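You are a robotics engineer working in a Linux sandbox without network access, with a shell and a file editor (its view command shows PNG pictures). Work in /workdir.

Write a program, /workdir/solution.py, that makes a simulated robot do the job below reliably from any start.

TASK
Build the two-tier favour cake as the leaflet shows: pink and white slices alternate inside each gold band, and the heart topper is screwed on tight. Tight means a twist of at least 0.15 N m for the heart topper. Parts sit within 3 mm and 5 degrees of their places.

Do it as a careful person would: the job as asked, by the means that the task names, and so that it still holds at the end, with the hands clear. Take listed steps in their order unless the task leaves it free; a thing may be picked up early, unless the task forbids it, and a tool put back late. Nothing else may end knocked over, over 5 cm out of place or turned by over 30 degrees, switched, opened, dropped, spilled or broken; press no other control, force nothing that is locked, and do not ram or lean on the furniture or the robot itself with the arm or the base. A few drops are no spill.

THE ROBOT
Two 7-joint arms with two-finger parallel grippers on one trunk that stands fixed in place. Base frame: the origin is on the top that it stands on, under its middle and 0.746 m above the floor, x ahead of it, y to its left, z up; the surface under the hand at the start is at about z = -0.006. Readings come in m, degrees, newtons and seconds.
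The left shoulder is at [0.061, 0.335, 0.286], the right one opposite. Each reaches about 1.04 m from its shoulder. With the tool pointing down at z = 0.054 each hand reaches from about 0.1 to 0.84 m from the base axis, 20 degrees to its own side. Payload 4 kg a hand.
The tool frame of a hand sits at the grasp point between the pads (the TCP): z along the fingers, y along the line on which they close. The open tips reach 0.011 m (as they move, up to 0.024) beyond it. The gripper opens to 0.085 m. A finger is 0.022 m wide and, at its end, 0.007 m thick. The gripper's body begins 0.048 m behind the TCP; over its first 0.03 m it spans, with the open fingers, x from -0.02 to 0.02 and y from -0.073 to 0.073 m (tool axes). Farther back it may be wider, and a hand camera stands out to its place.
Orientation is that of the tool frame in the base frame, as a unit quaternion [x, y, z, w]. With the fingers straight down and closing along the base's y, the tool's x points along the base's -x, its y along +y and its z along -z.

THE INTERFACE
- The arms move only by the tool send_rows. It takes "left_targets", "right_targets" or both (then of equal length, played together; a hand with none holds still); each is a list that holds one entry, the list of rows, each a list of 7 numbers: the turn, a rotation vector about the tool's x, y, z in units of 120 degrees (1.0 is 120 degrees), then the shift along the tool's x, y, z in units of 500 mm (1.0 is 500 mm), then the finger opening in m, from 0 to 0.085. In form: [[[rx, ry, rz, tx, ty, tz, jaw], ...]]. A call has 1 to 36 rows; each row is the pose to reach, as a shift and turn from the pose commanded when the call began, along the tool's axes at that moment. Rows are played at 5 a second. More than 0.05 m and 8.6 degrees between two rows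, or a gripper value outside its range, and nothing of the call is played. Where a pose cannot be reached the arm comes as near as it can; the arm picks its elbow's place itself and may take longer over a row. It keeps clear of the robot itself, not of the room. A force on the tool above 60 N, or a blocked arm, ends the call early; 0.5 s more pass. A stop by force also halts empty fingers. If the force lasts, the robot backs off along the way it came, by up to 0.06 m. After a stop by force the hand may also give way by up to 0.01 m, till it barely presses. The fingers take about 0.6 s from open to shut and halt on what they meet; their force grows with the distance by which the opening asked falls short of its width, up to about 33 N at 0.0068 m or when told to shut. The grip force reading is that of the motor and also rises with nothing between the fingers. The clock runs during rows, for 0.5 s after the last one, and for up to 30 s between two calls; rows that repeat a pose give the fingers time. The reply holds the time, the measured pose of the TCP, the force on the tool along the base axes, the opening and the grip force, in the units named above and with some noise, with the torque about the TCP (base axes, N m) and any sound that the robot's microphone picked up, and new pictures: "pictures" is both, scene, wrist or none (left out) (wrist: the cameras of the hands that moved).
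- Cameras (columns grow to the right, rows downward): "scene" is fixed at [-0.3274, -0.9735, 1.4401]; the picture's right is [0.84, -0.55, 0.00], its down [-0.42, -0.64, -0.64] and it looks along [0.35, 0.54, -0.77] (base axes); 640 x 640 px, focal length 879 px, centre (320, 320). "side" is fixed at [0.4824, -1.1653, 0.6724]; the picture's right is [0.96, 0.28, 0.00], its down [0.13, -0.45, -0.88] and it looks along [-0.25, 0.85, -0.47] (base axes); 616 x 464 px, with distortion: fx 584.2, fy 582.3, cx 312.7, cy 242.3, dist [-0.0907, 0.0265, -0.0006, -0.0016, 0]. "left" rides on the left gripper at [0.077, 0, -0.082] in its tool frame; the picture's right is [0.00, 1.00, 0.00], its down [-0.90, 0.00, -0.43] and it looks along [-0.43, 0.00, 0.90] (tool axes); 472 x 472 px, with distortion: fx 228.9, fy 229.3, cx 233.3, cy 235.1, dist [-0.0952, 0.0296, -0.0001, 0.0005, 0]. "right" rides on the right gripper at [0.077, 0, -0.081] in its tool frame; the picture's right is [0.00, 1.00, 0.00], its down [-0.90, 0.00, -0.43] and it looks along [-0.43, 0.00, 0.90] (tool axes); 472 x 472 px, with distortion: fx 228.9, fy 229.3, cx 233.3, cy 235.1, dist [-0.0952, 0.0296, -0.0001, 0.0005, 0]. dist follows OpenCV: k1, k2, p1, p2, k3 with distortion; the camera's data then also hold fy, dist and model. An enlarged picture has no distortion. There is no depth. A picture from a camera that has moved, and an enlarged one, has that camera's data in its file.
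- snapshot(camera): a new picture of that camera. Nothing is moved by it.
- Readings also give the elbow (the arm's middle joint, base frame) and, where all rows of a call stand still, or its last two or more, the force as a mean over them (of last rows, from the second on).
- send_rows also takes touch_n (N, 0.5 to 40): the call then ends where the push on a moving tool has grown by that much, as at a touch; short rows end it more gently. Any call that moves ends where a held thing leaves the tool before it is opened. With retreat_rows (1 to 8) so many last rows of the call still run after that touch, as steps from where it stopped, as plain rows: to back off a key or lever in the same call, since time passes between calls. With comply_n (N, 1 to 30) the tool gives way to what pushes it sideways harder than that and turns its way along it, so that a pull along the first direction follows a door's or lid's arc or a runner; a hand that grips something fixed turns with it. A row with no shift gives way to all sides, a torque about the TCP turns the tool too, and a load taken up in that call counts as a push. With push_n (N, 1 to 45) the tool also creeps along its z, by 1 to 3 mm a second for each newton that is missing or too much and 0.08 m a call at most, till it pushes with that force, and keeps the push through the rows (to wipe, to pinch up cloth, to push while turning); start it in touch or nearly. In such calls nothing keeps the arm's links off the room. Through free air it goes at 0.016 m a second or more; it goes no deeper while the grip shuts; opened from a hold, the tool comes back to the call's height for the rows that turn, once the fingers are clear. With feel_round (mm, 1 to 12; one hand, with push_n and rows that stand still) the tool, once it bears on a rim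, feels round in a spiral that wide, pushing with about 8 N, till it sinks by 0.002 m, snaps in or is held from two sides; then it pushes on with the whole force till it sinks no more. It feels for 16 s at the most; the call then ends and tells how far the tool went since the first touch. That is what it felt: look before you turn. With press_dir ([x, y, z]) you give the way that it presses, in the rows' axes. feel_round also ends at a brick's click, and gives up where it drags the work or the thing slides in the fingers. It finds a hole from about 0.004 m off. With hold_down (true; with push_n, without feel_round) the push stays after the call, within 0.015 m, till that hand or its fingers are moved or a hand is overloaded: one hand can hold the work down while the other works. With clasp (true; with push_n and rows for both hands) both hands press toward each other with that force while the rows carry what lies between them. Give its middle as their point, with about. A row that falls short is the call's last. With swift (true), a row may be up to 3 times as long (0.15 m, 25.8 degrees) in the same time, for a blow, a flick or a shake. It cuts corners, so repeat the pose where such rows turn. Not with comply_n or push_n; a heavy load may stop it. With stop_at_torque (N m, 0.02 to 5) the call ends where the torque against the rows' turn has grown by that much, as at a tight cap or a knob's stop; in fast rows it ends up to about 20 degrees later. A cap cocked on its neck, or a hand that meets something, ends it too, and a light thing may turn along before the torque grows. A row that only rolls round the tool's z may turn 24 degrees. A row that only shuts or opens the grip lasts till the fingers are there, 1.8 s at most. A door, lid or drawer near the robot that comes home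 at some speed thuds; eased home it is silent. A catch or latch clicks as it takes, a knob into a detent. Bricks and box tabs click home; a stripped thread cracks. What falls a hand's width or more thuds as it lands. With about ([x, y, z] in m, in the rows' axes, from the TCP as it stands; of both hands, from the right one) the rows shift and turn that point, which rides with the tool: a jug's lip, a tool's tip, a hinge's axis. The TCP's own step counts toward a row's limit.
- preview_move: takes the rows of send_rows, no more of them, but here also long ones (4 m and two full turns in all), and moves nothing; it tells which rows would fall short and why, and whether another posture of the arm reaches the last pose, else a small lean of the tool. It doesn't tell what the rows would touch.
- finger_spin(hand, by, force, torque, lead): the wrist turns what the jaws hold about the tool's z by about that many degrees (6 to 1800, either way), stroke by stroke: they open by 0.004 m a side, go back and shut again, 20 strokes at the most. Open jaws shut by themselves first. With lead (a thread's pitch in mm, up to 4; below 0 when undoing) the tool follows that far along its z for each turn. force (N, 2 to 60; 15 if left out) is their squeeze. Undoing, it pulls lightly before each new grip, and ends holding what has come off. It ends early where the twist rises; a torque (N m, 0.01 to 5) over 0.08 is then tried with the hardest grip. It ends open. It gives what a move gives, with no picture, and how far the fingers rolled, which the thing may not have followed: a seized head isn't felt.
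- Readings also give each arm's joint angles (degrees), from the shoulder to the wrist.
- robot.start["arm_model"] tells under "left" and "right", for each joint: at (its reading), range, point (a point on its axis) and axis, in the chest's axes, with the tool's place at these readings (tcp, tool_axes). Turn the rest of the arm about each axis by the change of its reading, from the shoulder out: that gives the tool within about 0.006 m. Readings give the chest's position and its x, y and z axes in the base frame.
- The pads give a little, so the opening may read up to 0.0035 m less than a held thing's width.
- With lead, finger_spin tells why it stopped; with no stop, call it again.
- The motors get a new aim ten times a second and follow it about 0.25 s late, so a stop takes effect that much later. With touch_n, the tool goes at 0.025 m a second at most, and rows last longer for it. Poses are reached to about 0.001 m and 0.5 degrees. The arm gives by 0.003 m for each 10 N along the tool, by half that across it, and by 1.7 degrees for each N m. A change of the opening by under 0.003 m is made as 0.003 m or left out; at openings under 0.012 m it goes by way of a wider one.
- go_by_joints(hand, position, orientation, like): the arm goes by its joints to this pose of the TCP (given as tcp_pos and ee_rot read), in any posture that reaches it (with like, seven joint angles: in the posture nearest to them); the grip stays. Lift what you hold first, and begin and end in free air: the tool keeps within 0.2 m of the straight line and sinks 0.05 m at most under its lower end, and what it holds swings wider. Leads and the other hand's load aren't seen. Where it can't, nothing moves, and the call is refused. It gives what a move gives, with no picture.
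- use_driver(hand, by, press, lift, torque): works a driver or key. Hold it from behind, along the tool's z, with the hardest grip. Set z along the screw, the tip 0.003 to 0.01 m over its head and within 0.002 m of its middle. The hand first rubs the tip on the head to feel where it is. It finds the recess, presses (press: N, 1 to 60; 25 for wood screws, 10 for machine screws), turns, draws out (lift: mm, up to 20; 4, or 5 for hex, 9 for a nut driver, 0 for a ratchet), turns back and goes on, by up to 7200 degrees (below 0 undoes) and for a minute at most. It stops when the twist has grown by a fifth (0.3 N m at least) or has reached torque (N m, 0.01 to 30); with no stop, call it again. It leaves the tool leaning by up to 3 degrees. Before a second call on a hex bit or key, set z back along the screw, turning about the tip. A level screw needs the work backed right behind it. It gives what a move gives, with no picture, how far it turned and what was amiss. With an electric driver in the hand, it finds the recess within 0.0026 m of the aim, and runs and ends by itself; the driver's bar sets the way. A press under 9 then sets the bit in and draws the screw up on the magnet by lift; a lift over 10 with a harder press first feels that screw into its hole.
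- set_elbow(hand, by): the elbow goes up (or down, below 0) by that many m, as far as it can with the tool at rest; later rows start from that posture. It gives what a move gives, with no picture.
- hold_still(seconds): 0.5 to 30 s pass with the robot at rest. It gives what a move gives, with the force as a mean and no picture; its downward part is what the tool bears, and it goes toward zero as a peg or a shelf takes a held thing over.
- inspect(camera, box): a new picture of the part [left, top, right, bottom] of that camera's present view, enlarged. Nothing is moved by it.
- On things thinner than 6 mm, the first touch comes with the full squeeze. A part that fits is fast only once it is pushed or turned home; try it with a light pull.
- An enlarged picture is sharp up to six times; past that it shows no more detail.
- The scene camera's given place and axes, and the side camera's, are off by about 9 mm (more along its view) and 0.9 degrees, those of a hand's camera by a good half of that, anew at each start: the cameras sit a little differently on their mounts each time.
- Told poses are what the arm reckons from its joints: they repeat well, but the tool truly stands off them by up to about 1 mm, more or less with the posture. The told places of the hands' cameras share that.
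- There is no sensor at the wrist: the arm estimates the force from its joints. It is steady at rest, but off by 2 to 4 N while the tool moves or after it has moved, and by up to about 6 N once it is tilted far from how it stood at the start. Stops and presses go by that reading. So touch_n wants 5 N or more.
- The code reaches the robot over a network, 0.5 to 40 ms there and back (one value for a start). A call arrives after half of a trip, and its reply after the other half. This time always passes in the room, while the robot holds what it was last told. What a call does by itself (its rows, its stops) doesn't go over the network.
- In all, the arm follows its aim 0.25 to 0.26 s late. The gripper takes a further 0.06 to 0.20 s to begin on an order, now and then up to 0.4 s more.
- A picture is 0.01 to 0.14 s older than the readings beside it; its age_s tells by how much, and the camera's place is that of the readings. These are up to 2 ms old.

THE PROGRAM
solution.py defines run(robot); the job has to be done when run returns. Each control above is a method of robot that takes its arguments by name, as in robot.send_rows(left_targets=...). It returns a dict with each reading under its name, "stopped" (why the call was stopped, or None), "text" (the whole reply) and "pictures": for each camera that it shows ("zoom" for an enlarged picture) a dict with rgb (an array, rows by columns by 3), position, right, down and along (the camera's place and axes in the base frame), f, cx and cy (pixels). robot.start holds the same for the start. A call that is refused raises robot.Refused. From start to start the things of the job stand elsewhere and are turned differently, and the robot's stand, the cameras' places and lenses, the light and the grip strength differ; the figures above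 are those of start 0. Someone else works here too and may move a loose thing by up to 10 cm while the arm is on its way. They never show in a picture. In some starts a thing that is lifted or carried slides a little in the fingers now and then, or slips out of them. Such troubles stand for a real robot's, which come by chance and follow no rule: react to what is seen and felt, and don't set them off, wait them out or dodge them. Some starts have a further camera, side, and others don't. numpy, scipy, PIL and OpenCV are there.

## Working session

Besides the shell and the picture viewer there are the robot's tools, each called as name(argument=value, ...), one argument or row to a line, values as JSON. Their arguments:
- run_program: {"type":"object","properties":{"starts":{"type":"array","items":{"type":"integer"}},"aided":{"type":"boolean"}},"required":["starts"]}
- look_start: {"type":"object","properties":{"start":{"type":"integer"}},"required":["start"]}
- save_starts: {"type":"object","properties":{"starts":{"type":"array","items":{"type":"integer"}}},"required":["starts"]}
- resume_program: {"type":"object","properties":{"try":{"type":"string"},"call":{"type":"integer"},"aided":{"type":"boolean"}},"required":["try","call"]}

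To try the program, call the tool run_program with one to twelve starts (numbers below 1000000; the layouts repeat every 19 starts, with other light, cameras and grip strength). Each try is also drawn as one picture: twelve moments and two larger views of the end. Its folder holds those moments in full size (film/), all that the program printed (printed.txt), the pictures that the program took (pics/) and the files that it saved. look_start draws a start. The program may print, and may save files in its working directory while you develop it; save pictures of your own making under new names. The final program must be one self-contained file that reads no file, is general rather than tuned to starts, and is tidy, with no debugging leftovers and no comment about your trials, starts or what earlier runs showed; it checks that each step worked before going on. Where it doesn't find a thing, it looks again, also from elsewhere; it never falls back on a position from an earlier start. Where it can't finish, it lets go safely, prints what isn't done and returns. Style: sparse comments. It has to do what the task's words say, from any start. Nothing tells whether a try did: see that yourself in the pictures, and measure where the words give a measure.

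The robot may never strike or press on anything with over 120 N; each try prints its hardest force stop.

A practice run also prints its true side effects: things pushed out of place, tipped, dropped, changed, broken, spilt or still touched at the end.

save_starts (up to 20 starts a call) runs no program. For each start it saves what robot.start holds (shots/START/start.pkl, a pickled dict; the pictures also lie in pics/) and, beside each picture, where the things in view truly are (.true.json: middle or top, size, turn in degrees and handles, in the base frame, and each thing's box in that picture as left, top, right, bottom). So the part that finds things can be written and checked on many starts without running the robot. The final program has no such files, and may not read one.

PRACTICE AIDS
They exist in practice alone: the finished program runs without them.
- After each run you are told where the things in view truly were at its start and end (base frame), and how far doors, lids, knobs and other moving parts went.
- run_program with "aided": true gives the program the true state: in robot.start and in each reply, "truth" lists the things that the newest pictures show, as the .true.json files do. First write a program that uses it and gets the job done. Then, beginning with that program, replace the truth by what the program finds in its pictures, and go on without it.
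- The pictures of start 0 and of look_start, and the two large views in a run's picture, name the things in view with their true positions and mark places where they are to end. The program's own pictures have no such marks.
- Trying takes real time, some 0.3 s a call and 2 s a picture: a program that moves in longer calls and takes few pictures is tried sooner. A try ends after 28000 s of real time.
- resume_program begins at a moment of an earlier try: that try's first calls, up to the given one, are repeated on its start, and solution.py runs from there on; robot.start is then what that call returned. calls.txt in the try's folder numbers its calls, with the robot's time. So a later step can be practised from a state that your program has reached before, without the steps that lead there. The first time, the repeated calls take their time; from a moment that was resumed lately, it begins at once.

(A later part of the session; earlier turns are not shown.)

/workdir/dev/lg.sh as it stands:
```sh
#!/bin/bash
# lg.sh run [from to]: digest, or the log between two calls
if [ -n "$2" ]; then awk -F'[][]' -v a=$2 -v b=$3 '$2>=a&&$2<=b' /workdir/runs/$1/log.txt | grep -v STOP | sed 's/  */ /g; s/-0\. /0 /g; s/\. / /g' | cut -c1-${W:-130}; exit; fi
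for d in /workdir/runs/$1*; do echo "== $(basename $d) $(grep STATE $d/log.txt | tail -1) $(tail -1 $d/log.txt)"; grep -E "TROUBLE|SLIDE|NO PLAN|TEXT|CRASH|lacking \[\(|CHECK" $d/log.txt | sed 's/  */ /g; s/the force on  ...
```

run_program(
  starts=[4,5,7,8,10,11,12,13,14,15,16,18],
)

```text
start 4: the program ran to its end; ended at 1058 s after 652 calls; force stops 0; side effects: none; picture: runs/024_start4/film.png
truly, at the start (base frame, m): cake board middle [0.229, -0.106, 0.071], turned -79.0 degrees; long white pillar middle [0.436, -0.45, 0.027], turned -79.0 degrees; large gold band middle [0.436, -0.29, 0.004], turned -77.0 degrees; silver tier plate middle [0.4, 0.007, 0.005], turned -86.0 degrees; short pink pillar middle [0.324, -0.497, 0.012], turned -65.0 degrees; small gold band middle [0.421, -0.297, 0.003], turned -63.0 degrees; large pink cake slice middle [0.136, 0.029, 0.023], turned -76.0 degrees; large white cake slice middle [0.085, 0.218, 0.023], turned -68.0 degrees; large pink cake slice middle [0.125, 0.135, 0.023], turned -82.0 degrees; large white cake slice middle [0.239, 0.05, 0.023], turned -74.0 degrees; large pink cake slice middle [0.212, 0.263, 0.023], turned -60.0 degrees; large white cake slice middle [0.227, 0.165, 0.023], turned -80.0 degrees; large pink cake slice middle [0.345, 0.147, 0.023], turned -81.0 degrees; large white cake slice middle [0.306, 0.257, 0.023], turned -77.0 degrees; small pink cake slice middle [0.196, -0.345, 0.018], turned -77.0 degrees; small white cake slice middle [0.217, -0.251, 0.018], turned -74.0 degrees
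truly, at the end (base frame, m): cake board middle [0.228, -0.105, 0.071], turned -80.0 degrees; long white pillar middle [0.227, -0.105, 0.044], turned -79.0 degrees; large gold band middle [0.229, -0.105, 0.017], turned -107.0 degrees; silver tier plate middle [0.228, -0.105, 0.088], turned -116.0 degrees; short pink pillar middle [0.228, -0.105, 0.118], turned -37.0 degrees; small gold band middle [0.229, -0.104, 0.09], turned -112.0 degrees; large pink cake slice middle [0.227, -0.151, 0.04], turned 180.0 degrees; large white cake slice middle [0.262, -0.072, 0.04], turned -46.0 degrees; large pink cake slice middle [0.229, -0.058, 0.04], turned 0.0 degrees; large white cake slice middle [0.261, -0.138, 0.04], turned -136.0 degrees; large pink cake slice middle [0.181, -0.105, 0.04], turned 89.0 degrees; large white cake slice middle [0.195, -0.071, 0.04], turned 45.0 degrees; large pink cake slice middle [0.275, -0.105, 0.04], turned -91.0 degrees; large white cake slice middle [0.195, -0.138, 0.04], turned 135.0 degrees; small pink cake slice middle [0.212, -0.074, 0.108], turned 29.0 degrees; small white cake slice middle [0.245, -0.133, 0.108], turned -150.0 degrees

start 5: the program ran to its end; ended at 1049 s after 654 calls; force stops 0; side effects: none; picture: runs/024_start5/film.png
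truly, at the start (base frame, m): cake board middle [0.279, -0.092, 0.069], turned -81.0 degrees; long white pillar middle [0.362, -0.506, 0.026], turned -77.0 degrees; large gold band middle [0.442, -0.294, 0.003], turned -85.0 degrees; silver tier plate middle [0.446, 0.032, 0.004], turned -85.0 degrees; short pink pillar middle [0.238, -0.443, 0.011], turned -69.0 degrees; small gold band middle [0.443, -0.283, 0.002], turned -84.0 degrees; large pink cake slice middle [0.114, -0.033, 0.022], turned -94.0 degrees; large white cake slice middle [0.108, 0.173, 0.022], turned -87.0 degrees; large pink cake slice middle [0.199, 0.135, 0.022], turned -84.0 degrees; large white cake slice middle [0.317, 0.07, 0.022], turned -84.0 degrees; large pink cake slice middle [0.279, 0.271, 0.022], turned -97.0 degrees; large white cake slice middle [0.307, 0.156, 0.022], turned -103.0 degrees; large pink cake slice middle [0.407, 0.143, 0.022], turned -84.0 degrees; large white cake slice middle [0.372, 0.271, 0.022], turned -86.0 degrees; small pink cake slice middle [0.149, -0.267, 0.017], turned -69.0 degrees; small white cake slice middle [0.118, -0.163, 0.017], turned -106.0 degrees
truly, at the end (base frame, m): cake board middle [0.279, -0.092, 0.069], turned -81.0 degrees; long white pillar middle [0.278, -0.092, 0.043], turned -77.0 degrees; large gold band middle [0.278, -0.092, 0.016], turned -159.0 degrees; silver tier plate middle [0.278, -0.091, 0.087], turned 125.0 degrees; short pink pillar middle [0.278, -0.091, 0.117], turned -39.0 degrees; small gold band middle [0.279, -0.091, 0.089], turned -150.0 degrees; large pink cake slice middle [0.279, -0.138, 0.039], turned -180.0 degrees; large white cake slice middle [0.311, -0.125, 0.039], turned -135.0 degrees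; large pink cake slice middle [0.279, -0.044, 0.039], turned 0.0 degrees; large white cake slice middle [0.245, -0.059, 0.039], turned 45.0 degrees; large pink cake slice middle [0.326, -0.092, 0.039], turned -90.0 degrees; large white cake slice middle [0.312, -0.059, 0.039], turned -45.0 degrees; large pink cake slice middle [0.232, -0.092, 0.039], turned 90.0 degrees; large white cake slice middle [0.245, -0.125, 0.039], turned 135.0 degrees; small pink cake slice middle [0.262, -0.062, 0.107], turned 30.0 degrees; small white cake slice middle [0.246, -0.091, 0.107], turned 90.0 degrees
Stopped, because the red heart topper needs another grip. Not done: heart topper.

start 7: the program ran to its end; ended at 990 s after 578 calls; force stops 0; side effects: none; picture: runs/024_start7/film.png
truly, at the start (base frame, m): cake board middle [0.258, 0.055, 0.07], turned -100.0 degrees; long white pillar middle [0.333, -0.321, 0.026], turned -60.0 degrees; large gold band middle [0.385, -0.165, 0.003], turned -100.0 degrees; silver tier plate middle [0.453, 0.085, 0.005], turned -102.0 degrees; short pink pillar middle [0.186, -0.347, 0.011], turned -64.0 degrees; small gold band middle [0.392, -0.159, 0.002], turned -106.0 degrees; large pink cake slice middle [0.257, 0.21, 0.022], turned -97.0 degrees; large white cake slice middle [0.166, 0.359, 0.022], turned -79.0 degrees; large pink cake slice middle [0.272, 0.312, 0.022], turned -117.0 degrees; large white cake slice middle [0.342, 0.184, 0.022], turned -100.0 degrees; large pink cake slice middle [0.36, 0.408, 0.022], turned -94.0 degrees; large white cake slice middle [0.362, 0.277, 0.022], turned -99.0 degrees; large pink cake slice middle [0.459, 0.21, 0.022], turned -104.0 degrees; large white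 cake slice middle [0.459, 0.373, 0.022], turned -69.0 degrees; small pink cake slice middle [0.08, -0.093, 0.017], turned -129.0 degrees; small white cake slice middle [0.119, 0.024, 0.017], turned -107.0 degrees
truly, at the end (base frame, m): cake board middle [0.26, 0.056, 0.07], turned -105.0 degrees; long white pillar middle [0.261, 0.055, 0.043], turned -37.0 degrees; large gold band middle [0.261, 0.055, 0.017], turned -15.0 degrees; silver tier plate middle [0.259, 0.055, 0.088], turned 42.0 degrees; short pink pillar middle [0.26, 0.055, 0.117], turned -115.0 degrees; small gold band middle [0.259, 0.055, 0.089], turned 4.0 degrees; large pink cake slice middle [0.307, 0.05, 0.039], turned -95.0 degrees; large white cake slice middle [0.291, 0.019, 0.039], turned -141.0 degrees; large pink cake slice middle [0.256, 0.008, 0.039], turned 175.0 degrees; large white cake slice middle [0.296, 0.085, 0.039], turned -50.0 degrees; large pink cake slice middle [0.264, 0.101, 0.039], turned -6.0 degrees; large white cake slice middle [0.224, 0.025, 0.039], turned 130.0 degrees; large pink cake slice middle [0.214, 0.059, 0.039], turned 85.0 degrees; large white cake slice middle [0.23, 0.091, 0.039], turned 39.0 degrees; small pink cake slice middle [0.292, 0.052, 0.107], turned -96.0 degrees; small white cake slice middle [0.279, 0.081, 0.107], turned -36.0 degrees

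start 8: the program ran to its end; ended at 822 s after 490 calls; force stops 0; side effects: none; picture: runs/024_start8/film.png
truly, at the start (base frame, m): cake board middle [0.273, -0.072, 0.075], turned -83.0 degrees; long white pillar middle [0.396, -0.39, 0.031], turned -94.0 degrees; large gold band middle [0.446, -0.266, 0.008], turned -82.0 degrees; silver tier plate middle [0.437, 0.061, 0.01], turned -82.0 degrees; short pink pillar middle [0.324, -0.422, 0.016], turned -95.0 degrees; small gold band middle [0.449, -0.273, 0.007], turned -74.0 degrees; large pink cake slice middle [0.111, -0.05, 0.027], turned -115.0 degrees; large white cake slice middle [0.134, 0.236, 0.027], turned -68.0 degrees; large pink cake slice middle [0.118, 0.06, 0.027], turned -52.0 degrees; large white cake slice middle [0.253, 0.071, 0.027], turned -78.0 degrees; large pink cake slice middle [0.259, 0.306, 0.027], turned -93.0 degrees; large white cake slice middle [0.266, 0.201, 0.027], turned -78.0 degrees; large pink cake slice middle [0.384, 0.189, 0.027], turned -82.0 degrees; large white cake slice middle [0.371, 0.292, 0.027], turned -95.0 degrees; small pink cake slice middle [0.173, -0.235, 0.022], turned -63.0 degrees; small white cake slice middle [0.12, -0.144, 0.022], turned -81.0 degrees
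truly, at the end (base frame, m): cake board middle [0.273, -0.072, 0.075], turned -83.0 degrees; long white pillar middle [0.273, -0.072, 0.048], turned -94.0 degrees; large gold band middle [0.273, -0.072, 0.022], turned -113.0 degrees; silver tier plate middle [0.273, -0.072, 0.093], turned 68.0 degrees; short pink pillar middle [0.273, -0.072, 0.122], turned -96.0 degrees; small gold band middle [0.273, -0.072, 0.094], turned -139.0 degrees; large pink cake slice middle [0.273, -0.119, 0.044], turned -179.0 degrees; large white cake slice middle [0.306, -0.105, 0.044], turned -135.0 degrees; large pink cake slice middle [0.274, -0.026, 0.044], turned 0.0 degrees; large white cake slice middle [0.24, -0.039, 0.044], turned 45.0 degrees; large pink cake slice middle [0.226, -0.072, 0.044], turned 90.0 degrees; large white cake slice middle [0.306, -0.04, 0.044], turned -45.0 degrees; large pink cake slice middle [0.32, -0.072, 0.044], turned -90.0 degrees; large white cake slice middle [0.24, -0.105, 0.044], turned 135.0 degrees; small pink cake slice middle [0.306, -0.072, 0.112], turned -90.0 degrees; small white cake slice middle [0.29, -0.101, 0.112], turned -150.0 degrees
Stopped, because the red heart topper cannot be reached. Not done: heart topper.

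start 10: the program ran to its end; ended at 861 s after 417 calls; force stops 0; side effects: none; picture: runs/024_start10/film.png
truly, at the start (base frame, m): cake board middle [0.268, -0.093, 0.073], turned -84.0 degrees; long white pillar middle [0.356, -0.494, 0.03], turned -72.0 degrees; large gold band middle [0.445, -0.276, 0.007], turned -82.0 degrees; silver tier plate middle [0.431, 0.043, 0.008], turned -80.0 degrees; short pink pillar middle [0.294, -0.492, 0.015], turned -92.0 degrees; small gold band middle [0.426, -0.292, 0.006], turned -74.0 degrees; large pink cake slice middle [0.209, 0.054, 0.026], turned -79.0 degrees; large white cake slice middle [0.063, 0.176, 0.026], turned -64.0 degrees; large pink cake slice middle [0.181, 0.16, 0.026], turned -76.0 degrees; large white cake slice middle [0.306, 0.07, 0.026], turned -68.0 degrees; large pink cake slice middle [0.195, 0.271, 0.026], turned -84.0 degrees; large white cake slice middle [0.277, 0.169, 0.026], turned -69.0 degrees; large pink cake slice middle [0.399, 0.164, 0.026], turned -101.0 degrees; large white cake slice middle [0.295, 0.285, 0.026], turned -64.0 degrees; small pink cake slice middle [0.185, -0.31, 0.021], turned -88.0 degrees; small white cake slice middle [0.244, -0.257, 0.021], turned -101.0 degrees
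truly, at the end (base frame, m): cake board middle [0.268, -0.093, 0.073], turned -84.0 degrees; long white pillar middle [0.268, -0.092, 0.047], turned -71.0 degrees; large gold band middle [0.445, -0.276, 0.007], turned -82.0 degrees; silver tier plate middle [0.431, 0.043, 0.008], turned -80.0 degrees; short pink pillar middle [0.294, -0.492, 0.015], turned -92.0 degrees; small gold band middle [0.426, -0.292, 0.006], turned -74.0 degrees; large pink cake slice middle [0.209, 0.054, 0.026], turned -79.0 degrees; large white cake slice middle [0.063, 0.176, 0.026], turned -64.0 degrees; large pink cake slice middle [0.181, 0.16, 0.026], turned -76.0 degrees; large white cake slice middle [0.306, 0.07, 0.026], turned -68.0 degrees; large pink cake slice middle [0.195, 0.271, 0.026], turned -84.0 degrees; large white cake slice middle [0.277, 0.169, 0.026], turned -69.0 degrees; large pink cake slice middle [0.399, 0.164, 0.026], turned -101.0 degrees; large white cake slice middle [0.295, 0.285, 0.026], turned -64.0 degrees; small pink cake slice middle [0.185, -0.31, 0.021], turned -88.0 degrees; small white cake slice middle [0.244, -0.257, 0.021], turned -101.0 degrees
Stopped, because no large band is in sight. Not done: large band, large slice, tier plate, short pillar, small band, small slice, heart topper.

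start 11: the program ran to its end; ended at 1086 s after 666 calls; force stops 0; side effects: none; picture: runs/024_start11/film.png
truly, at the start (base frame, m): cake board middle [0.249, -0.087, 0.073], turned -81.0 degrees; long white pillar middle [0.373, -0.437, 0.03], turned -54.0 degrees; large gold band middle [0.408, -0.283, 0.007], turned -85.0 degrees; silver tier plate middle [0.415, 0.032, 0.008], turned -86.0 degrees; short pink pillar middle [0.295, -0.435, 0.015], turned -49.0 degrees; small gold band middle [0.398, -0.289, 0.006], turned -81.0 degrees; large pink cake slice middle [0.132, 0.062, 0.026], turned -81.0 degrees; large white cake slice middle [0.169, 0.254, 0.026], turned -70.0 degrees; large pink cake slice middle [0.188, 0.163, 0.026], turned -81.0 degrees; large white cake slice middle [0.251, 0.068, 0.026], turned -101.0 degrees; large pink cake slice middle [0.269, 0.256, 0.026], turned -76.0 degrees; large white cake slice middle [0.283, 0.169, 0.026], turned -86.0 degrees; large pink cake slice middle [0.393, 0.171, 0.026], turned -96.0 degrees; large white cake slice middle [0.367, 0.285, 0.026], turned -65.0 degrees; small pink cake slice middle [0.103, -0.236, 0.021], turned -105.0 degrees; small white cake slice middle [0.18, -0.273, 0.021], turned -78.0 degrees
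truly, at the end (base frame, m): cake board middle [0.247, -0.087, 0.073], turned -81.0 degrees; long white pillar middle [0.246, -0.086, 0.047], turned -55.0 degrees; large gold band middle [0.247, -0.087, 0.02], turned -100.0 degrees; silver tier plate middle [0.248, -0.086, 0.091], turned -116.0 degrees; short pink pillar middle [0.247, -0.086, 0.12], turned -49.0 degrees; small gold band middle [0.248, -0.086, 0.093], turned -119.0 degrees; large pink cake slice middle [0.247, -0.133, 0.043], turned -180.0 degrees; large white cake slice middle [0.281, -0.054, 0.043], turned -45.0 degrees; large white cake slice middle [0.214, -0.053, 0.043], turned 45.0 degrees; large pink cake slice middle [0.294, -0.087, 0.043], turned -90.0 degrees; large white cake slice middle [0.281, -0.12, 0.043], turned -135.0 degrees; large pink cake slice middle [0.2, -0.086, 0.043], turned 90.0 degrees; large white cake slice middle [0.213, -0.12, 0.043], turned 135.0 degrees; small pink cake slice middle [0.281, -0.086, 0.111], turned -90.0 degrees; small white cake slice middle [0.265, -0.058, 0.111], turned -30.0 degrees; small pink cake slice middle [0.231, -0.115, 0.111], turned 149.0 degrees

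start 12: the program ran to its end; ended at 913 s after 537 calls; force stops 0; side effects: none; picture: runs/024_start12/film.png
truly, at the start (base frame, m): cake board middle [0.278, -0.06, 0.067], turned -83.0 degrees; long white pillar middle [0.423, -0.381, 0.023], turned -113.0 degrees; large gold band middle [0.437, -0.256, 0.0], turned -83.0 degrees; silver tier plate middle [0.43, 0.071, 0.002], turned -83.0 degrees; short pink pillar middle [0.25, -0.42, 0.008], turned -76.0 degrees; small gold band middle [0.446, -0.233, -0.001], turned -81.0 degrees; large pink cake slice middle [0.115, 0.023, 0.019], turned -90.0 degrees; large white cake slice middle [0.089, 0.143, 0.019], turned -96.0 degrees; large pink cake slice middle [0.186, 0.154, 0.019], turned -99.0 degrees; large white cake slice middle [0.308, 0.09, 0.019], turned -90.0 degrees; large pink cake slice middle [0.188, 0.306, 0.019], turned -81.0 degrees; large white cake slice middle [0.279, 0.212, 0.019], turned -77.0 degrees; large pink cake slice middle [0.379, 0.193, 0.019], turned -87.0 degrees; large white cake slice middle [0.374, 0.314, 0.019], turned -87.0 degrees; small pink cake slice middle [0.144, -0.238, 0.014], turned -102.0 degrees; small white cake slice middle [0.231, -0.224, 0.014], turned -82.0 degrees
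truly, at the end (base frame, m): cake board middle [0.276, -0.059, 0.067], turned -82.0 degrees; long white pillar middle [0.276, -0.059, 0.04], turned -112.0 degrees; large gold band middle [0.275, -0.059, 0.014], turned -112.0 degrees; silver tier plate middle [0.276, -0.058, 0.085], turned 143.0 degrees; short pink pillar middle [0.276, -0.058, 0.114], turned -46.0 degrees; small gold band middle [0.276, -0.058, 0.086], turned -144.0 degrees; large pink cake slice middle [0.274, -0.013, 0.036], turned 1.0 degrees; large white cake slice middle [0.308, -0.025, 0.036], turned -45.0 degrees; large pink cake slice middle [0.229, -0.06, 0.036], turned 90.0 degrees; large white cake slice middle [0.242, -0.027, 0.036], turned 45.0 degrees; large pink cake slice middle [0.323, -0.058, 0.036], turned -89.0 degrees; large white cake slice middle [0.309, -0.091, 0.036], turned -134.0 degrees; large pink cake slice middle [0.276, -0.105, 0.036], turned -180.0 degrees; large white cake slice middle [0.243, -0.092, 0.036], turned 135.0 degrees; small pink cake slice middle [0.308, -0.057, 0.104], turned -89.0 degrees; small white cake slice middle [0.291, -0.086, 0.104], turned -150.0 degrees

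start 13: the program ran to its end; ended at 741 s after 455 calls; force stops 0; side effects: none; picture: runs/024_start13/film.png
truly, at the start (base frame, m): cake board middle [0.242, 0.008, 0.07], turned -86.0 degrees; long white pillar middle [0.439, -0.346, 0.026], turned -83.0 degrees; large gold band middle [0.431, -0.178, 0.003], turned -82.0 degrees; silver tier plate middle [0.421, 0.091, 0.005], turned -84.0 degrees; short pink pillar middle [0.371, -0.374, 0.011], turned -73.0 degrees; small gold band middle [0.425, -0.18, 0.002], turned -70.0 degrees; large pink cake slice middle [0.194, 0.16, 0.022], turned -81.0 degrees; large white cake slice middle [0.084, 0.198, 0.022], turned -102.0 degrees; large pink cake slice middle [0.187, 0.245, 0.022], turned -91.0 degrees; large white cake slice middle [0.284, 0.161, 0.022], turned -82.0 degrees; large pink cake slice middle [0.194, 0.335, 0.022], turned -86.0 degrees; large white cake slice middle [0.282, 0.264, 0.022], turned -88.0 degrees; large pink cake slice middle [0.433, 0.265, 0.022], turned -82.0 degrees; large white cake slice middle [0.344, 0.394, 0.022], turned -54.0 degrees; small pink cake slice middle [0.147, -0.174, 0.017], turned -101.0 degrees; small white cake slice middle [0.213, -0.149, 0.017], turned -76.0 degrees
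truly, at the end (base frame, m): cake board middle [0.242, 0.008, 0.07], turned -86.0 degrees; long white pillar middle [0.241, 0.008, 0.043], turned -158.0 degrees; large gold band middle [0.242, 0.007, 0.017], turned -23.0 degrees; silver tier plate middle [0.242, 0.008, 0.088], turned -129.0 degrees; short pink pillar middle [0.241, 0.008, 0.117], turned -71.0 degrees; small gold band middle [0.241, 0.009, 0.089], turned -17.0 degrees; large pink cake slice middle [0.242, 0.054, 0.039], turned 0.0 degrees; large white cake slice middle [0.275, 0.041, 0.039], turned -45.0 degrees; large pink cake slice middle [0.195, 0.008, 0.039], turned 90.0 degrees; large white cake slice middle [0.209, 0.041, 0.039], turned 45.0 degrees; large pink cake slice middle [0.288, 0.008, 0.039], turned -90.0 degrees; large white cake slice middle [0.208, -0.025, 0.039], turned 135.0 degrees; large pink cake slice middle [0.242, -0.039, 0.039], turned 180.0 degrees; large white cake slice middle [0.275, -0.025, 0.039], turned -135.0 degrees; small pink cake slice middle [0.275, 0.008, 0.107], turned -89.0 degrees; small white cake slice middle [0.258, -0.02, 0.107], turned -150.0 degrees
Stopped, because the red heart topper cannot be reached. Not done: heart topper.

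start 14: the program ran to its end; ended at 1429 s after 800 calls; force stops 0; side effects: none; picture: runs/024_start14/film.png
truly, at the start (base frame, m): cake board middle [0.289, -0.071, 0.072], turned -83.0 degrees; long white pillar middle [0.3, -0.451, 0.028], turned -52.0 degrees; large gold band middle [0.449, -0.267, 0.005], turned -83.0 degrees; silver tier plate middle [0.461, -0.021, 0.007], turned -78.0 degrees; short pink pillar middle [0.451, -0.445, 0.013], turned -85.0 degrees; small gold band middle [0.429, -0.257, 0.004], turned -100.0 degrees; large pink cake slice middle [0.172, 0.074, 0.025], turned -85.0 degrees; large white cake slice middle [0.118, 0.24, 0.025], turned -72.0 degrees; large pink cake slice middle [0.177, 0.161, 0.025], turned -77.0 degrees; large white cake slice middle [0.331, 0.09, 0.025], turned -61.0 degrees; large pink cake slice middle [0.268, 0.297, 0.025], turned -81.0 degrees; large white cake slice middle [0.272, 0.205, 0.025], turned -97.0 degrees; large pink cake slice middle [0.451, 0.105, 0.025], turned -99.0 degrees; large white cake slice middle [0.39, 0.223, 0.025], turned -108.0 degrees; small pink cake slice middle [0.207, -0.307, 0.02], turned -94.0 degrees; small white cake slice middle [0.147, -0.143, 0.02], turned -64.0 degrees
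truly, at the end (base frame, m): cake board middle [0.289, -0.07, 0.072], turned -83.0 degrees; long white pillar middle [0.289, -0.07, 0.045], turned -52.0 degrees; large gold band middle [0.29, -0.07, 0.019], turned -8.0 degrees; silver tier plate middle [0.29, -0.07, 0.09], turned 71.0 degrees; short pink pillar middle [0.29, -0.07, 0.119], turned -85.0 degrees; small gold band middle [0.291, -0.07, 0.091], turned -152.0 degrees; large pink cake slice middle [0.29, -0.117, 0.042], turned -180.0 degrees; large white cake slice middle [0.323, -0.037, 0.042], turned -45.0 degrees; large pink cake slice middle [0.29, -0.023, 0.042], turned 0.0 degrees; large white cake slice middle [0.256, -0.036, 0.042], turned 45.0 degrees; large pink cake slice middle [0.337, -0.07, 0.042], turned -90.0 degrees; large white cake slice middle [0.323, -0.104, 0.042], turned -135.0 degrees; large pink cake slice middle [0.243, -0.071, 0.042], turned 90.0 degrees; large white cake slice middle [0.257, -0.104, 0.042], turned 135.0 degrees; small pink cake slice middle [0.274, -0.041, 0.11], turned 30.0 degrees; small white cake slice middle [0.307, -0.098, 0.11], turned -150.0 degrees
Stopped, because no heart topper is in sight. Not done: heart topper.

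start 15: the program ran to its end; ended at 973 s after 648 calls; force stops 1, the hardest at 60 N; side effects: none; picture: runs/024_start15/film.png
truly, at the start (base frame, m): cake board middle [0.294, -0.051, 0.068], turned -80.0 degrees; long white pillar middle [0.476, -0.396, 0.024], turned -50.0 degrees; large gold band middle [0.471, -0.226, 0.001], turned -78.0 degrees; silver tier plate middle [0.438, 0.099, 0.003], turned -78.0 degrees; short pink pillar middle [0.42, -0.399, 0.009], turned -61.0 degrees; small gold band middle [0.453, -0.222, 0.0], turned -68.0 degrees; large pink cake slice middle [0.175, 0.087, 0.02], turned -66.0 degrees; large white cake slice middle [0.088, 0.214, 0.02], turned -97.0 degrees; large pink cake slice middle [0.195, 0.182, 0.02], turned -82.0 degrees; large white cake slice middle [0.291, 0.097, 0.02], turned -72.0 degrees; large pink cake slice middle [0.228, 0.283, 0.02], turned -98.0 degrees; large white cake slice middle [0.286, 0.199, 0.02], turned -78.0 degrees; large pink cake slice middle [0.383, 0.23, 0.02], turned -87.0 degrees; large white cake slice middle [0.37, 0.352, 0.02], turned -63.0 degrees; small pink cake slice middle [0.189, -0.266, 0.015], turned -94.0 degrees; small white cake slice middle [0.109, -0.091, 0.015], turned -39.0 degrees
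truly, at the end (base frame, m): cake board middle [0.294, -0.051, 0.068], turned -80.0 degrees; long white pillar middle [0.294, -0.052, 0.041], turned -140.0 degrees; large gold band middle [0.294, -0.052, 0.015], turned -17.0 degrees; silver tier plate middle [0.295, -0.052, 0.086], turned 71.0 degrees; short pink pillar middle [0.294, -0.051, 0.115], turned -61.0 degrees; small gold band middle [0.294, -0.051, 0.087], turned -60.0 degrees; large pink cake slice middle [0.295, -0.098, 0.037], turned -180.0 degrees; large white cake slice middle [0.328, -0.018, 0.037], turned -46.0 degrees; large pink cake slice middle [0.295, -0.005, 0.037], turned 0.0 degrees; large white cake slice middle [0.261, -0.019, 0.037], turned 46.0 degrees; large pink cake slice middle [0.248, -0.051, 0.037], turned 90.0 degrees; large white cake slice middle [0.261, -0.085, 0.037], turned 135.0 degrees; large pink cake slice middle [0.342, -0.052, 0.037], turned -90.0 degrees; large white cake slice middle [0.328, -0.084, 0.037], turned -135.0 degrees; small pink cake slice middle [0.279, -0.023, 0.105], turned 30.0 degrees; small white cake slice middle [0.312, -0.023, 0.105], turned -31.0 degrees
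Stopped, because the red heart topper needs another grip. Not done: heart topper.

start 16: the program ran to its end; ended at 940 s after 534 calls; force stops 0; side effects: none; picture: runs/024_start16/film.png
truly, at the start (base frame, m): cake board middle [0.248, 0.08, 0.068], turned -106.0 degrees; long white pillar middle [0.343, -0.323, 0.025], turned -109.0 degrees; large gold band middle [0.336, -0.155, 0.002], turned -104.0 degrees; silver tier plate middle [0.449, 0.152, 0.003], turned -104.0 degrees; short pink pillar middle [0.119, -0.258, 0.01], turned -76.0 degrees; small gold band middle [0.333, -0.167, 0.001], turned -117.0 degrees; large pink cake slice middle [0.228, 0.257, 0.021], turned -100.0 degrees; large white cake slice middle [0.18, 0.444, 0.021], turned -111.0 degrees; large pink cake slice middle [0.193, 0.351, 0.021], turned -97.0 degrees; large white cake slice middle [0.311, 0.237, 0.021], turned -105.0 degrees; large pink cake slice middle [0.365, 0.43, 0.021], turned -73.0 degrees; large white cake slice middle [0.32, 0.337, 0.021], turned -118.0 degrees; large pink cake slice middle [0.418, 0.286, 0.021], turned -116.0 degrees; large white cake slice middle [0.492, 0.361, 0.021], turned -98.0 degrees; small pink cake slice middle [0.079, -0.039, 0.016], turned -119.0 degrees; small white cake slice middle [0.085, 0.051, 0.016], turned -102.0 degrees
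truly, at the end (base frame, m): cake board middle [0.252, 0.083, 0.068], turned -110.0 degrees; long white pillar middle [0.252, 0.084, 0.041], turned 6.0 degrees; large gold band middle [0.252, 0.084, 0.015], turned 30.0 degrees; silver tier plate middle [0.251, 0.083, 0.086], turned -90.0 degrees; short pink pillar middle [0.251, 0.084, 0.115], turned -137.0 degrees; small gold band middle [0.253, 0.083, 0.087], turned -81.0 degrees; large pink cake slice middle [0.251, 0.037, 0.038], turned 179.0 degrees; large white cake slice middle [0.218, 0.05, 0.038], turned 134.0 degrees; large pink cake slice middle [0.299, 0.082, 0.038], turned -91.0 degrees; large white cake slice middle [0.284, 0.05, 0.038], turned -136.0 degrees; large pink cake slice middle [0.206, 0.084, 0.038], turned 89.0 degrees; large white cake slice middle [0.22, 0.116, 0.038], turned 45.0 degrees; large pink cake slice middle [0.253, 0.129, 0.038], turned -1.0 degrees; large white cake slice middle [0.286, 0.116, 0.038], turned -46.0 degrees; small pink cake slice middle [0.285, 0.081, 0.106], turned -91.0 degrees; small white cake slice middle [0.269, 0.11, 0.106], turned -31.0 degrees

start 18: the program ran to its end; ended at 1177 s after 912 calls; force stops 0; side effects: none; picture: runs/024_start18/film.png
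truly, at the start (base frame, m): cake board middle [0.255, 0.099, 0.067], turned -92.0 degrees; long white pillar middle [0.386, -0.295, 0.023], turned -112.0 degrees; large gold band middle [0.379, -0.121, 0.0], turned -92.0 degrees; silver tier plate middle [0.427, 0.164, 0.002], turned -92.0 degrees; short pink pillar middle [0.28, -0.315, 0.008], turned -92.0 degrees; small gold band middle [0.362, -0.122, -0.001], turned -90.0 degrees; large pink cake slice middle [0.102, 0.133, 0.019], turned -101.0 degrees; large white cake slice middle [0.213, 0.433, 0.019], turned -116.0 degrees; large pink cake slice middle [0.19, 0.284, 0.019], turned -75.0 degrees; large white cake slice middle [0.302, 0.239, 0.019], turned -100.0 degrees; large pink cake slice middle [0.31, 0.464, 0.019], turned -99.0 degrees; large white cake slice middle [0.3, 0.337, 0.019], turned -102.0 degrees; large pink cake slice middle [0.406, 0.303, 0.019], turned -67.0 degrees; large white cake slice middle [0.431, 0.401, 0.019], turned -88.0 degrees; small pink cake slice middle [0.112, -0.105, 0.014], turned -63.0 degrees; small white cake slice middle [0.115, -0.029, 0.014], turned -107.0 degrees
truly, at the end (base frame, m): cake board middle [0.255, 0.099, 0.067], turned -92.0 degrees; long white pillar middle [0.256, 0.099, 0.04], turned -74.0 degrees; large gold band middle [0.255, 0.098, 0.014], turned 102.0 degrees; silver tier plate middle [0.255, 0.099, 0.085], turned 43.0 degrees; short pink pillar middle [0.256, 0.099, 0.114], turned -146.0 degrees; small gold band middle [0.257, 0.098, 0.088], turned 69.0 degrees; large pink cake slice middle [0.301, 0.1, 0.036], turned -90.0 degrees; large white cake slice middle [0.221, 0.065, 0.036], turned 136.0 degrees; large pink cake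 slice middle [0.255, 0.051, 0.036], turned 178.0 degrees; large white cake slice middle [0.288, 0.133, 0.036], turned -44.0 degrees; large pink cake slice middle [0.255, 0.145, 0.036], turned 1.0 degrees; large white cake slice middle [0.289, 0.066, 0.036], turned -134.0 degrees; large pink cake slice middle [0.209, 0.098, 0.036], turned 91.0 degrees; large white cake slice middle [0.223, 0.13, 0.036], turned 46.0 degrees; small pink cake slice middle [0.24, 0.069, 0.104], turned 150.0 degrees; small white cake slice middle [0.273, 0.127, 0.104], turned -29.0 degrees
```

```bash
cd /workdir/dev; H=14 ./lg.sh 024
```

```text
== 024_start10 [51] STATE 51 17 2 [417] real 874 cpu 58
[27] lacking [('large band', 'gold'), ('small band', 'gold')]
[51] TROUBLE no large band is in sight
[60] TEXT right hand out of reach, approached as far as the arm can: row 1
[65] TEXT right hand out of reach, approached as far as the arm can: row 1
[80] TROUBLE no large band is in sight
[86] TEXT left hand out of reach, approached as far as the arm can: row 1
[105] TEXT right hand out of reach, approached as far as the arm can: row 1
[113] TROUBLE no large band is in sight
[123] TEXT right hand out of reach, approached as far as the arm can: row 1
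[128] TEXT right hand out of reach, approached as far as the arm can: row 1
[136] TEXT left hand out of reach, approached as far as the arm can: row 1
[144] TROUBLE no large band is in sight
[154] TEXT left hand out of reach, approached as far as the arm can: row 1
[166] TEXT right hand out of reach, approached as far as the arm can: row 1
== 024_start11 [612] STATE 612 0 21 [666] real 1556 cpu 84
[238] TEXT left hand out of reach, approached as far as the arm can: row 1
[298] held gold small band d [ 6.1 -0.2 -4.4] [-0.5 -0.1 4.1] m 0.96 s 0.57 SLIDE
[351] TEXT right hand out of reach, approached as far as the arm can: row 1
[432] NO PLAN red heart topper [ 223.3 -486.4]
[451] TROUBLE the red heart topper needs another grip
[453] NO PLAN red heart topper [ 260. -400.]
[471] TROUBLE the red heart topper needs another grip
[473] NO PLAN red heart topper [ 260. -400.]
[491] TROUBLE the red heart topper needs another grip
[493] NO PLAN red heart topper [ 260. -400.]
[511] TROUBLE the red heart topper needs another grip
[513] NO PLAN red heart topper [ 260. -400.]
[531] TROUBLE the red heart topper needs another grip
[533] NO PLAN red heart topper [ 260. -400.]
== 024_start12 [478] STATE 478 0 21 [537] real 1399 cpu 78
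[194] TEXT left hand out of reach, approached as far as the arm can: row 1
[224] TROUBLE the pink large slice is not where it was
[312] held gold small band d [ 9.2 0.2 -6.2] [-0.8 -0.3 6.4] m 0.89 s 0.53 SLIDE
[536] CHECK tight
== 024_start13 [428] STATE 428 1 20 [455] real 972 cpu 81
[3] TEXT left hand out of reach, approached as far as the arm can: row 1
[154] TEXT left hand out of reach, approached as far as the arm can: row 1
[295] held gold small band d [ 6.6 0.1 -4.6] [-0.6 0.2 5.2] m 0.93 s 0.46 SLIDE
[305] TEXT right hand out of reach, approached as far as the arm can: row 1
[337] held pink small slice d [-0.6 -0.1 2.1] [-0.1 0.7 -0.2] m 0.92 s 0.68 SLIDE
[398] held pink small slice d [-0.7 -0.2 2.1] [ 0. 0.4 -0.2] m 0.89 s 0.68 SLIDE
[420] held white small slice d [-1.1 -0. 1.8] [ 0. 0.5 -0.1] m 0.93 s 0.66 SLIDE
[428] CHECK seated white small slice [ 0.5 0.3 -1.9] [-0. 0. 0.1]
[428] NO PLAN red heart topper [ 166.7 -390.1]
[428] NO PLAN red heart topper [ 166.7 -390.1]
[428] TROUBLE the red heart topper cannot be reached
[430] NO PLAN red heart topper [ 166.7 -390.1]
[430] NO PLAN red heart topper [ 166.7 -390.1]
[430] TROUBLE the red heart topper cannot be reached
== 024_start14 [435] STATE 435 1 20 [800] real 1603 cpu 97
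[135] TEXT left hand out of reach, approached as far as the arm can: row 1
[206] held white large slice d [ 3.4 0.5 -0.3] [ 0.2 -3.8 -0.1] m 0.89 s 0.66 SLIDE
[213] TROUBLE the white large slice does not go down
[305] held gold small band d [ 6.6 -0.3 -4.1] [-0.5 -0.5 2.2] m 0.92 s 0.70 SLIDE
[387] held white small slice d [ 0.1 -0. 0.2] [ 0.1 -0.5 3.5] m 0.96 s 0.48 SLIDE
[435] NO PLAN red heart topper [ 177.6 -447.7]
[454] TROUBLE the red heart topper needs another grip
[456] NO PLAN red heart topper [ 200. -400.]
[474] TROUBLE the red heart topper needs another grip
[476] NO PLAN red heart topper [ 200. -400.]
[488] TROUBLE the right hand did not get there (stopped in row 6 (right hand): the held thing left the tool
[501] TEXT right hand out of reach, approached as far as the arm can: row 1
[515] TEXT left hand out of reach, approached as far as the arm can: row 1
[517] TROUBLE no heart topper is in sight
== 024_start15 [467] STATE 467 1 20 [648] real 1244 cpu 88
[83] TEXT heard: thud
[83] TROUBLE the left hand did not get there (stopped in row 7 (left hand): the held thing left the tool
[99] held white large slice d [-0.2 0.2 -0.5] [ 0.7 -0. 2.9] m 0.93 s 0.63 SLIDE
[129] TEXT left hand out of reach, approached as far as the arm can: row 1
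[181] held white large slice d [ 3.1 -0.4 -0.9] [-0.4 -2.8 0.3] m 0.92 s 0.65 SLIDE
[224] held white large slice d [ 0.2 0.2 -1.1] [ 0. -0.1 4.8] m 0.91 s 0.71 SLIDE
[311] held gold small band d [-5.6 0.3 -4.3] [-0.5 -0.6 -2. ] m 1.00 s 0.55 SLIDE
[321] TEXT right hand out of reach, approached as far as the arm can: row 1
[349] TROUBLE the fingers missed the pink small slice
[354] TROUBLE the pink small slice has been moved
[362] TROUBLE the pink small slice is not where it was
[467] NO PLAN red heart topper [ 228. -391.1]
[485] TROUBLE the red heart topper needs another grip
[487] NO PLAN red heart topper [ 220. -400.]
== 024_start16 [475] STATE 475 0 21 [534] real 1434 cpu 75
[3] TEXT left hand out of reach, approached as far as the arm can: row 1
[47] TEXT right hand out of reach, approached as far as the arm can: row 11 (row 11: joint 1 at its end (1 is at the shoulder); sh
[48] TEXT right hand out of reach, approached as far as the arm can: row 7 (row 7: joint 1 at its end (1 is at the shoulder); shor
[51] TROUBLE the right hand did not get there (out of reach)
[65] held gold large band d [-0.4 -1.4 1.2] [-0. 0.1 -2.7] m 0.98 s 0.29 SLIDE
[69] TROUBLE the board is not where it was
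[143] TEXT left hand out of reach, approached as far as the arm can: row 1
[195] held pink large slice d [ 0.7 0.4 -0.3] [ 0.5 -0.7 4.9] m 0.89 s 0.70 SLIDE
[204] TEXT left hand out of reach, approached as far as the arm can: row 1
[306] held gold small band d [-6.8 -0.8 -4.9] [-0.4 -0.3 -4.2] m 1.00 s 0.55 SLIDE
[316] TEXT right hand out of reach, approached as far as the arm can: row 1
[327] held white small slice d [-0.5 -1.8 0.4] [ 0.1 -0. 0.1] m 0.92 s 0.50 SLIDE
[533] CHECK tight
== 024_start18 [853] STATE 853 0 21 [912] real 1743 cpu 85
[3] TEXT left hand out of reach, approached as far as the arm can: row 1
[63] TROUBLE the right hand did not get there (stopped in row 6 (right hand): the held thing left the tool
[124] held pink large slice d [0.8 0.3 0.4] [ 0.6 -0.5 4.5] m 0.92 s 0.65 SLIDE
[127] TROUBLE the left hand did not get there (stopped in row 17 (left hand): touch
[130] held pink large slice d [-2.3 -0. -0. ] [0.4 5.2 2.7] m 0.75 s 0.65 SLIDE
[138] CHECK seated pink large slice [ 0.7 0.2 -0.4] [ 0. 0. -2.4]
[179] TEXT left hand out of reach, approached as far as the arm can: row 1
[191] held pink large slice d [ 0. 0.2 -0. ] [-0.1 0.2 2.9] m 0.97 s 0.72 SLIDE
[194] TROUBLE the left hand did not get there (stopped in row 10 (left hand): touch
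[197] held pink large slice d [-1.8 0. 4.5] [-0.1 1.4 2.3] m 0.96 s 0.72 SLIDE
[206] TEXT left hand out of reach, approached as far as the arm can: row 1
[319] TEXT right hand out of reach, approached as far as the arm can: row 1
[329] held gold small band d [-4.7 -0.1 -3. ] [-0.3 -0.7 -3.4] m 1.00 s 0.55 SLIDE
[365] CHECK seated white small slice [-0.1 0.2 -2.1] [ 0. 0. -0.]
== 024_start4 [598] STATE 598 0 21 [652] real 1558 cpu 84
[77] TROUBLE the white large slice is not where it was
[80] TEXT left hand out of reach, approached as far as the arm can: row 1
[308] held gold small band d [ 8.1 -0.5 -6.2] [-0.6 0. 5.3] m 1.00 s 0.46 SLIDE
[318] TEXT right hand out of reach, approached as far as the arm can: row 1
[399] CHECK seated pink small slice [ 1.6 0.1 -1.4] [ 0. 0. -0.]
[439] NO PLAN red heart topper [ 203.4 -471.7]
[457] TROUBLE the red heart topper needs another grip
[459] NO PLAN red heart topper [ 260. -400.]
[477] TROUBLE the red heart topper needs another grip
[479] NO PLAN red heart topper [ 260. -400.]
[497] TROUBLE the red heart topper needs another grip
[499] NO PLAN red heart topper [ 260. -400.]
[517] TROUBLE the red heart topper needs another grip
[519] NO PLAN red heart topper [ 260. -400.]
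== 024_start5 [431] STATE 431 1 20 [654] real 1281 cpu 84
[92] TEXT left hand out of reach, approached as far as the arm can: row 1
[297] held gold small band d [ 7.3 -0.2 -5.2] [-0.6 -0.1 4.3] m 0.98 s 0.54 SLIDE
[347] CHECK seated white small slice [ 0.5 -0.1 2.9] [0. 0. 0.1]
[371] TEXT right hand out of reach, approached as far as the arm can: row 1
[431] NO PLAN red heart topper [ 168.1 -422. ]
[449] TROUBLE the red heart topper needs another grip
[451] NO PLAN red heart topper [ 200. -400.]
[454] TEXT right hand out of reach, approached as far as the arm can: row 1 (row 1: joint 1 at its end (1 is at the shoulder); sho
[457] TEXT right hand out of reach, approached as far as the arm can: row 1 (row 1: joint 1 at its end (1 is at the shoulder); sho
[457] TROUBLE the right hand did not get there (out of reach)
[459] NO PLAN red heart topper [ 199.9 -400.3]
[479] TROUBLE the red heart topper needs another grip
[481] NO PLAN red heart topper [ 200. -400.]
[484] TEXT right hand out of reach, approached as far as the arm can: row 1 (row 1: joint 1 at its end (1 is at the shoulder); sho
== 024_start7 [514] STATE 514 0 21 [578] real 1531 cpu 79
[3] TEXT left hand out of reach, approached as far as the arm can: row 1
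[238] TEXT left hand out of reach, approached as far as the arm can: row 1
[298] held gold small band d [ 8.3 -0.5 -4.6] [-0.5 -0.1 5.1] m 0.97 s 0.53 SLIDE
[308] TEXT right hand out of reach, approached as far as the arm can: row 1
[341] TEXT right hand out of reach, approached as far as the arm can: row 6 (row 6: joint 1 at its end (1 is at the shoulder); sho
[341] TROUBLE the right hand did not get there (out of reach)
[343] TEXT right hand out of reach, approached as far as the arm can: row 2 (row 2: joint 1 at its end (1 is at the shoulder); sho
[343] TROUBLE the right hand did not get there (out of reach)
[345] TEXT right hand out of reach, approached as far as the arm can: row 2 (row 2: joint 1 at its end (1 is at the shoulder); sho
[345] TROUBLE the right hand did not get there (out of reach)
[450] held pink small slice d [-1.1 -0.1 1.8] [ 0. 0.3 -0.2] m 0.90 s 0.66 SLIDE
[460] CHECK seated pink small slice [ 2. 0.3 -1. ] [-0. 0. -0.4]
[460] NO PLAN red heart topper [ 108. -219.]
[462] TEXT right hand out of reach, approached as far as the arm can: row 1
== 024_start8 [467] STATE 467 1 20 [490] real 1023 cpu 84
[77] TROUBLE the white large slice is not where it was
[86] TEXT left hand out of reach, approached as far as the arm can: row 1
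[112] TEXT left hand out of reach, approached as far as the arm can: row 1
[285] TROUBLE no short pillar is in sight
[298] TEXT left hand out of reach, approached as far as the arm can: row 1
[337] held gold small band d [ 7.8 -0.6 -5.4] [-0.5 -0.1 4.7] m 0.89 s 0.56 SLIDE
[467] NO PLAN red heart topper [ 141.3 -344.4]
[467] NO PLAN red heart topper [ 141.3 -344.4]
[467] TROUBLE the red heart topper cannot be reached
[469] NO PLAN red heart topper [ 141.3 -344.4]
[469] NO PLAN red heart topper [ 141.3 -344.4]
[469] TROUBLE the red heart topper cannot be reached
[471] NO PLAN red heart topper [ 141.3 -344.4]
[471] NO PLAN red heart topper [ 141.3 -344.4]
```

```bash
cd /workdir/dev; sed -i 's/| sed .s\/  \*\/ \/g; s\/the force/| grep -v -E "can: row 1$|small band.*SLIDE" &/' lg.sh; W=260 ./lg.sh 024_start16 40 72 | grep -v -E "jaws|guarded False"; echo; W=200 ./lg.sh 024_start15 340 365 | grep -v "guarded False"; grep -n "60 N\|STOP" ../runs/024_start15/log.txt | grep -v "changed by" | cut -c1-200
```

```text
[40] held white long pillar d [ 0.1 0 -0.1] [0 -0.1 0 ] m 0.85 s 0.85 
[41] place_cake white cake board at [247.4 78.6 -8 ] d [-0.7 -1.5 -0.2] [0 0 0.] m 0.74 s 0.81
[41] measure_cake white cake board at [247.4 78.6 -8.2] d [0 0.1 -0.2] [0 0 0.] m 0.76 s 0.81
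[43] held white long pillar d [0 0 0.1] [0 0 -0.] m 0.87 s 0.86 
[47] TEXT right hand out of reach, approached as far as the arm can: row 11 (row 11: joint 1 at its end (1 is at the shoulder); short by 0.005 m and 0.0 degrees)
[48] TEXT right hand out of reach, approached as far as the arm can: row 7 (row 7: joint 1 at its end (1 is at the shoulder); short by 0.003 m and 0.0 degrees)
[51] TROUBLE the right hand did not get there (out of reach)
[55] UNWIND [-52 11.5 -8.6 95.1 2 73.8 43.2] [ 330.4 -599.8 300.3]
[56] PLAN gold large band right from [ 336.2 -155.6] to [247.4 78.6 4.8] 135 facing 0 tilt 0 cost 0.0
[59] measure gold large band at [ 334.8 -154.6 -7.6] d [-1.4 1 0.2] [0 0 -0.] m 1.00 s 0.78
[61] measure gold large band at [ 335.1 -154.7 -7.5] d [ 0.3 -0.1 0.1] [0 0 -0.] m 0.98 s 0.44
[65] held gold large band d [-0.4 -1.4 1.2] [0 0.1 -2.7] m 0.98 s 0.29 SLIDE
[67] held gold large band d [0 -0.1 0.1] [0 0.1 0 ] m 0.95 s 0.27 
[68] place_cake white cake board at [248.3 78.7 -7.8] d [0.9 0.1 0 ] [ 0 0 -0.] m 0.17 s 0.55
[69] place_cake white cake board at [248 78.6 -7.8] d [ 0.6 0 0 ] [ 0 0 -0.] m 0.19 s 0.55
[69] place_cake white cake board at [251 82.9 -7.9] d [-0.7 -0.2 0 ] [0 0 0.] m 0.66 s 0.54
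[69] place_cake white cake board at [267.9 93.2 -7.8] d [-0.3 -0.4 0 ] [0 0 0.] m 0.14 s 0.44
[69] TROUBLE the board is not where it was
[72] held gold large band d [0 0 0.] [0 0 0.] m 0.98 s 0.26 

[341] measure pink small slice at [276.8 -82.3 81.6] d [-0.2 -0.1 -0.6] [ 0 0 -1.2] m 0.99 s 0.93
[341] seated pink small slice [ 0.2 -0.1 -0.6] [0 0 -1.2]
[341] STATE 341 6 15
[342] PLAN pink small slice right from [ 191.3 -266.6] to [329.7 -51.7 82.2] 0 facing 0 tilt -27 cost 1.2
[345] measure pink small slice at [ 191.5 -266.4 -9.2] d [ 0.2 0.1 -0.4] [ 0 0 -0.1] m 0.96 s 0.89
[347] measure pink small slice at [ 191.3 -266.4 -8.7] d [-0.2 0 0.5] [0 0 0.2] m 0.94 s 0.89
[349] jaws 0.0 0.0 27.6 [3.9 2.2 5.9]
[349] TROUBLE the fingers missed the pink small slice
[350] jaws 5.0 4.8 0.0 [2.2 1.5 0.9]
[352] PLAN pink small slice right from [ 191.3 -266.4] to [329.7 -51.7 82.2] 0 facing -20 tilt -27 cost 1.5
[354] TROUBLE the pink small slice has been moved
[355] jaws 31.6 31.8 0.0 [ 0.7 0.9 -0.2]
[357] PLAN pink small slice right from [ 182.4 -266.7] to [276.9 -21.2 82.2] 120 facing 20 tilt -27 cost 1.5
[360] measure pink small slice at [ 182.1 -266.5 -9.1] d [-0.3 0.2 -0.6] [0 0 -0.] m 0.96 s 0.91
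[362] measure pink small slice at [ 182.2 -266.4 -9.1] d [ 0.2 0.1 0 ] [0 0 -0.2] m 0.00 s 0.90
[362] TROUBLE the pink small slice is not where it was
[363] jaws 31.6 31.8 0.1 [ 2.7 -0.7 0.9]
42:[83] STOP stopped in row 7 (left hand): the held thing left the tool; the commanded pose is now the measured one
250:[349] STOP stopped in row 1 (right hand): the force on the tool passed its limit at 60 N (the readings are from after the stop); the commanded pose is now the me
```

```bash
cd /workdir/dev; for s in 7 16 12 4 11 18; do echo s$s; grep twist ../runs/024_start$s/log.txt | awk '{printf "%s%s@%s:%s ", $3,($4=="True"?"!":""),$6,$8}'; echo; done; ls ../runs/024_start10/pics | grep right | head -14 | tr '\n' ' '
```

```text
s7
180@-70.0:0.11 180@-70.0:0.11 180@-69.7:0.11 180@-69.5:0.03 180@-69.8:0.16 180@-69.6:0.17 180!@32.2:-0.23 1@31.6:0.07 1@30.6:0.23 1@29.1:0.39 1@27.9:0.28 118!@13.2:0.41 1@11.9:0.56 1@10.5:0.46 1@9.0:0.37 1@7.9:0.35 98!@-4.8:0.39 1@-6.4:0.47 1@-7.3:0.39 1@-8.7:0.51 1@-10.1:0.40 
s16
180@-69.7:0.13 180@-70.1:0.07 180@-70.2:0.13 180@-70.5:0.11 180@-70.3:0.08 180@-70.1:0.05 180!@44.6:0.16 1@43.4:0.24 1@42.2:0.02 1@40.9:0.13 1@39.6:0.36 130!@16.4:-0.13 1@15.7:0.25 1@14.7:0.50 1@13.5:0.34 1@12.1:0.44 
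s12
180@-69.7:0.17 180@-69.9:0.18 180@-70.0:0.13 180@-69.9:0.09 180@-69.5:0.06 180@-69.5:0.09 180!@30.6:-0.12 1@29.6:0.18 1@28.4:0.14 1@27.4:0.34 1@26.3:0.31 116!@13.5:-0.06 1@13.1:0.31 1@12.2:0.60 1@10.9:0.70 1@9.8:0.60 
s4
180@-69.9:0.09 180@-69.6:0.12 180@-69.2:0.11 180@-69.4:0.15 180@-69.1:0.13 180@-68.8:0.00 180!@8.2:0.17 1@7.6:0.40 1@6.7:0.64 1@5.5:0.60 1@3.7:0.45 
s11
180@-70.1:-0.07 180@-70.0:0.01 180@-70.3:-0.06 180@-70.9:0.01 180@-70.8:-0.06 180@-71.2:-0.03 180!@6.1:-0.16 1@5.6:0.11 1@4.7:0.30 1@3.4:0.30 1@2.2:0.32 
s18
180@-69.6:-0.12 180@-70.1:-0.10 180@-70.9:-0.19 180@-71.0:-0.14 180@-71.7:-0.06 180@-71.9:-0.03 180!@24.1:-0.45 1@23.6:-0.06 1@22.4:0.02 1@21.2:0.18 1@20.3:0.37 110!@9.8:-0.24 1@9.1:0.09 1@8.0:0.27 1@6.7:0.22 1@5.3:0.33 
000_right.json 000_right.png 022_right.json 022_right.png 025_right.json 025_right.png 027_right.json 027_right.png 030_right.json 030_right.png 032_right.json 032_right.png 035_right.json 035_right.png 
```

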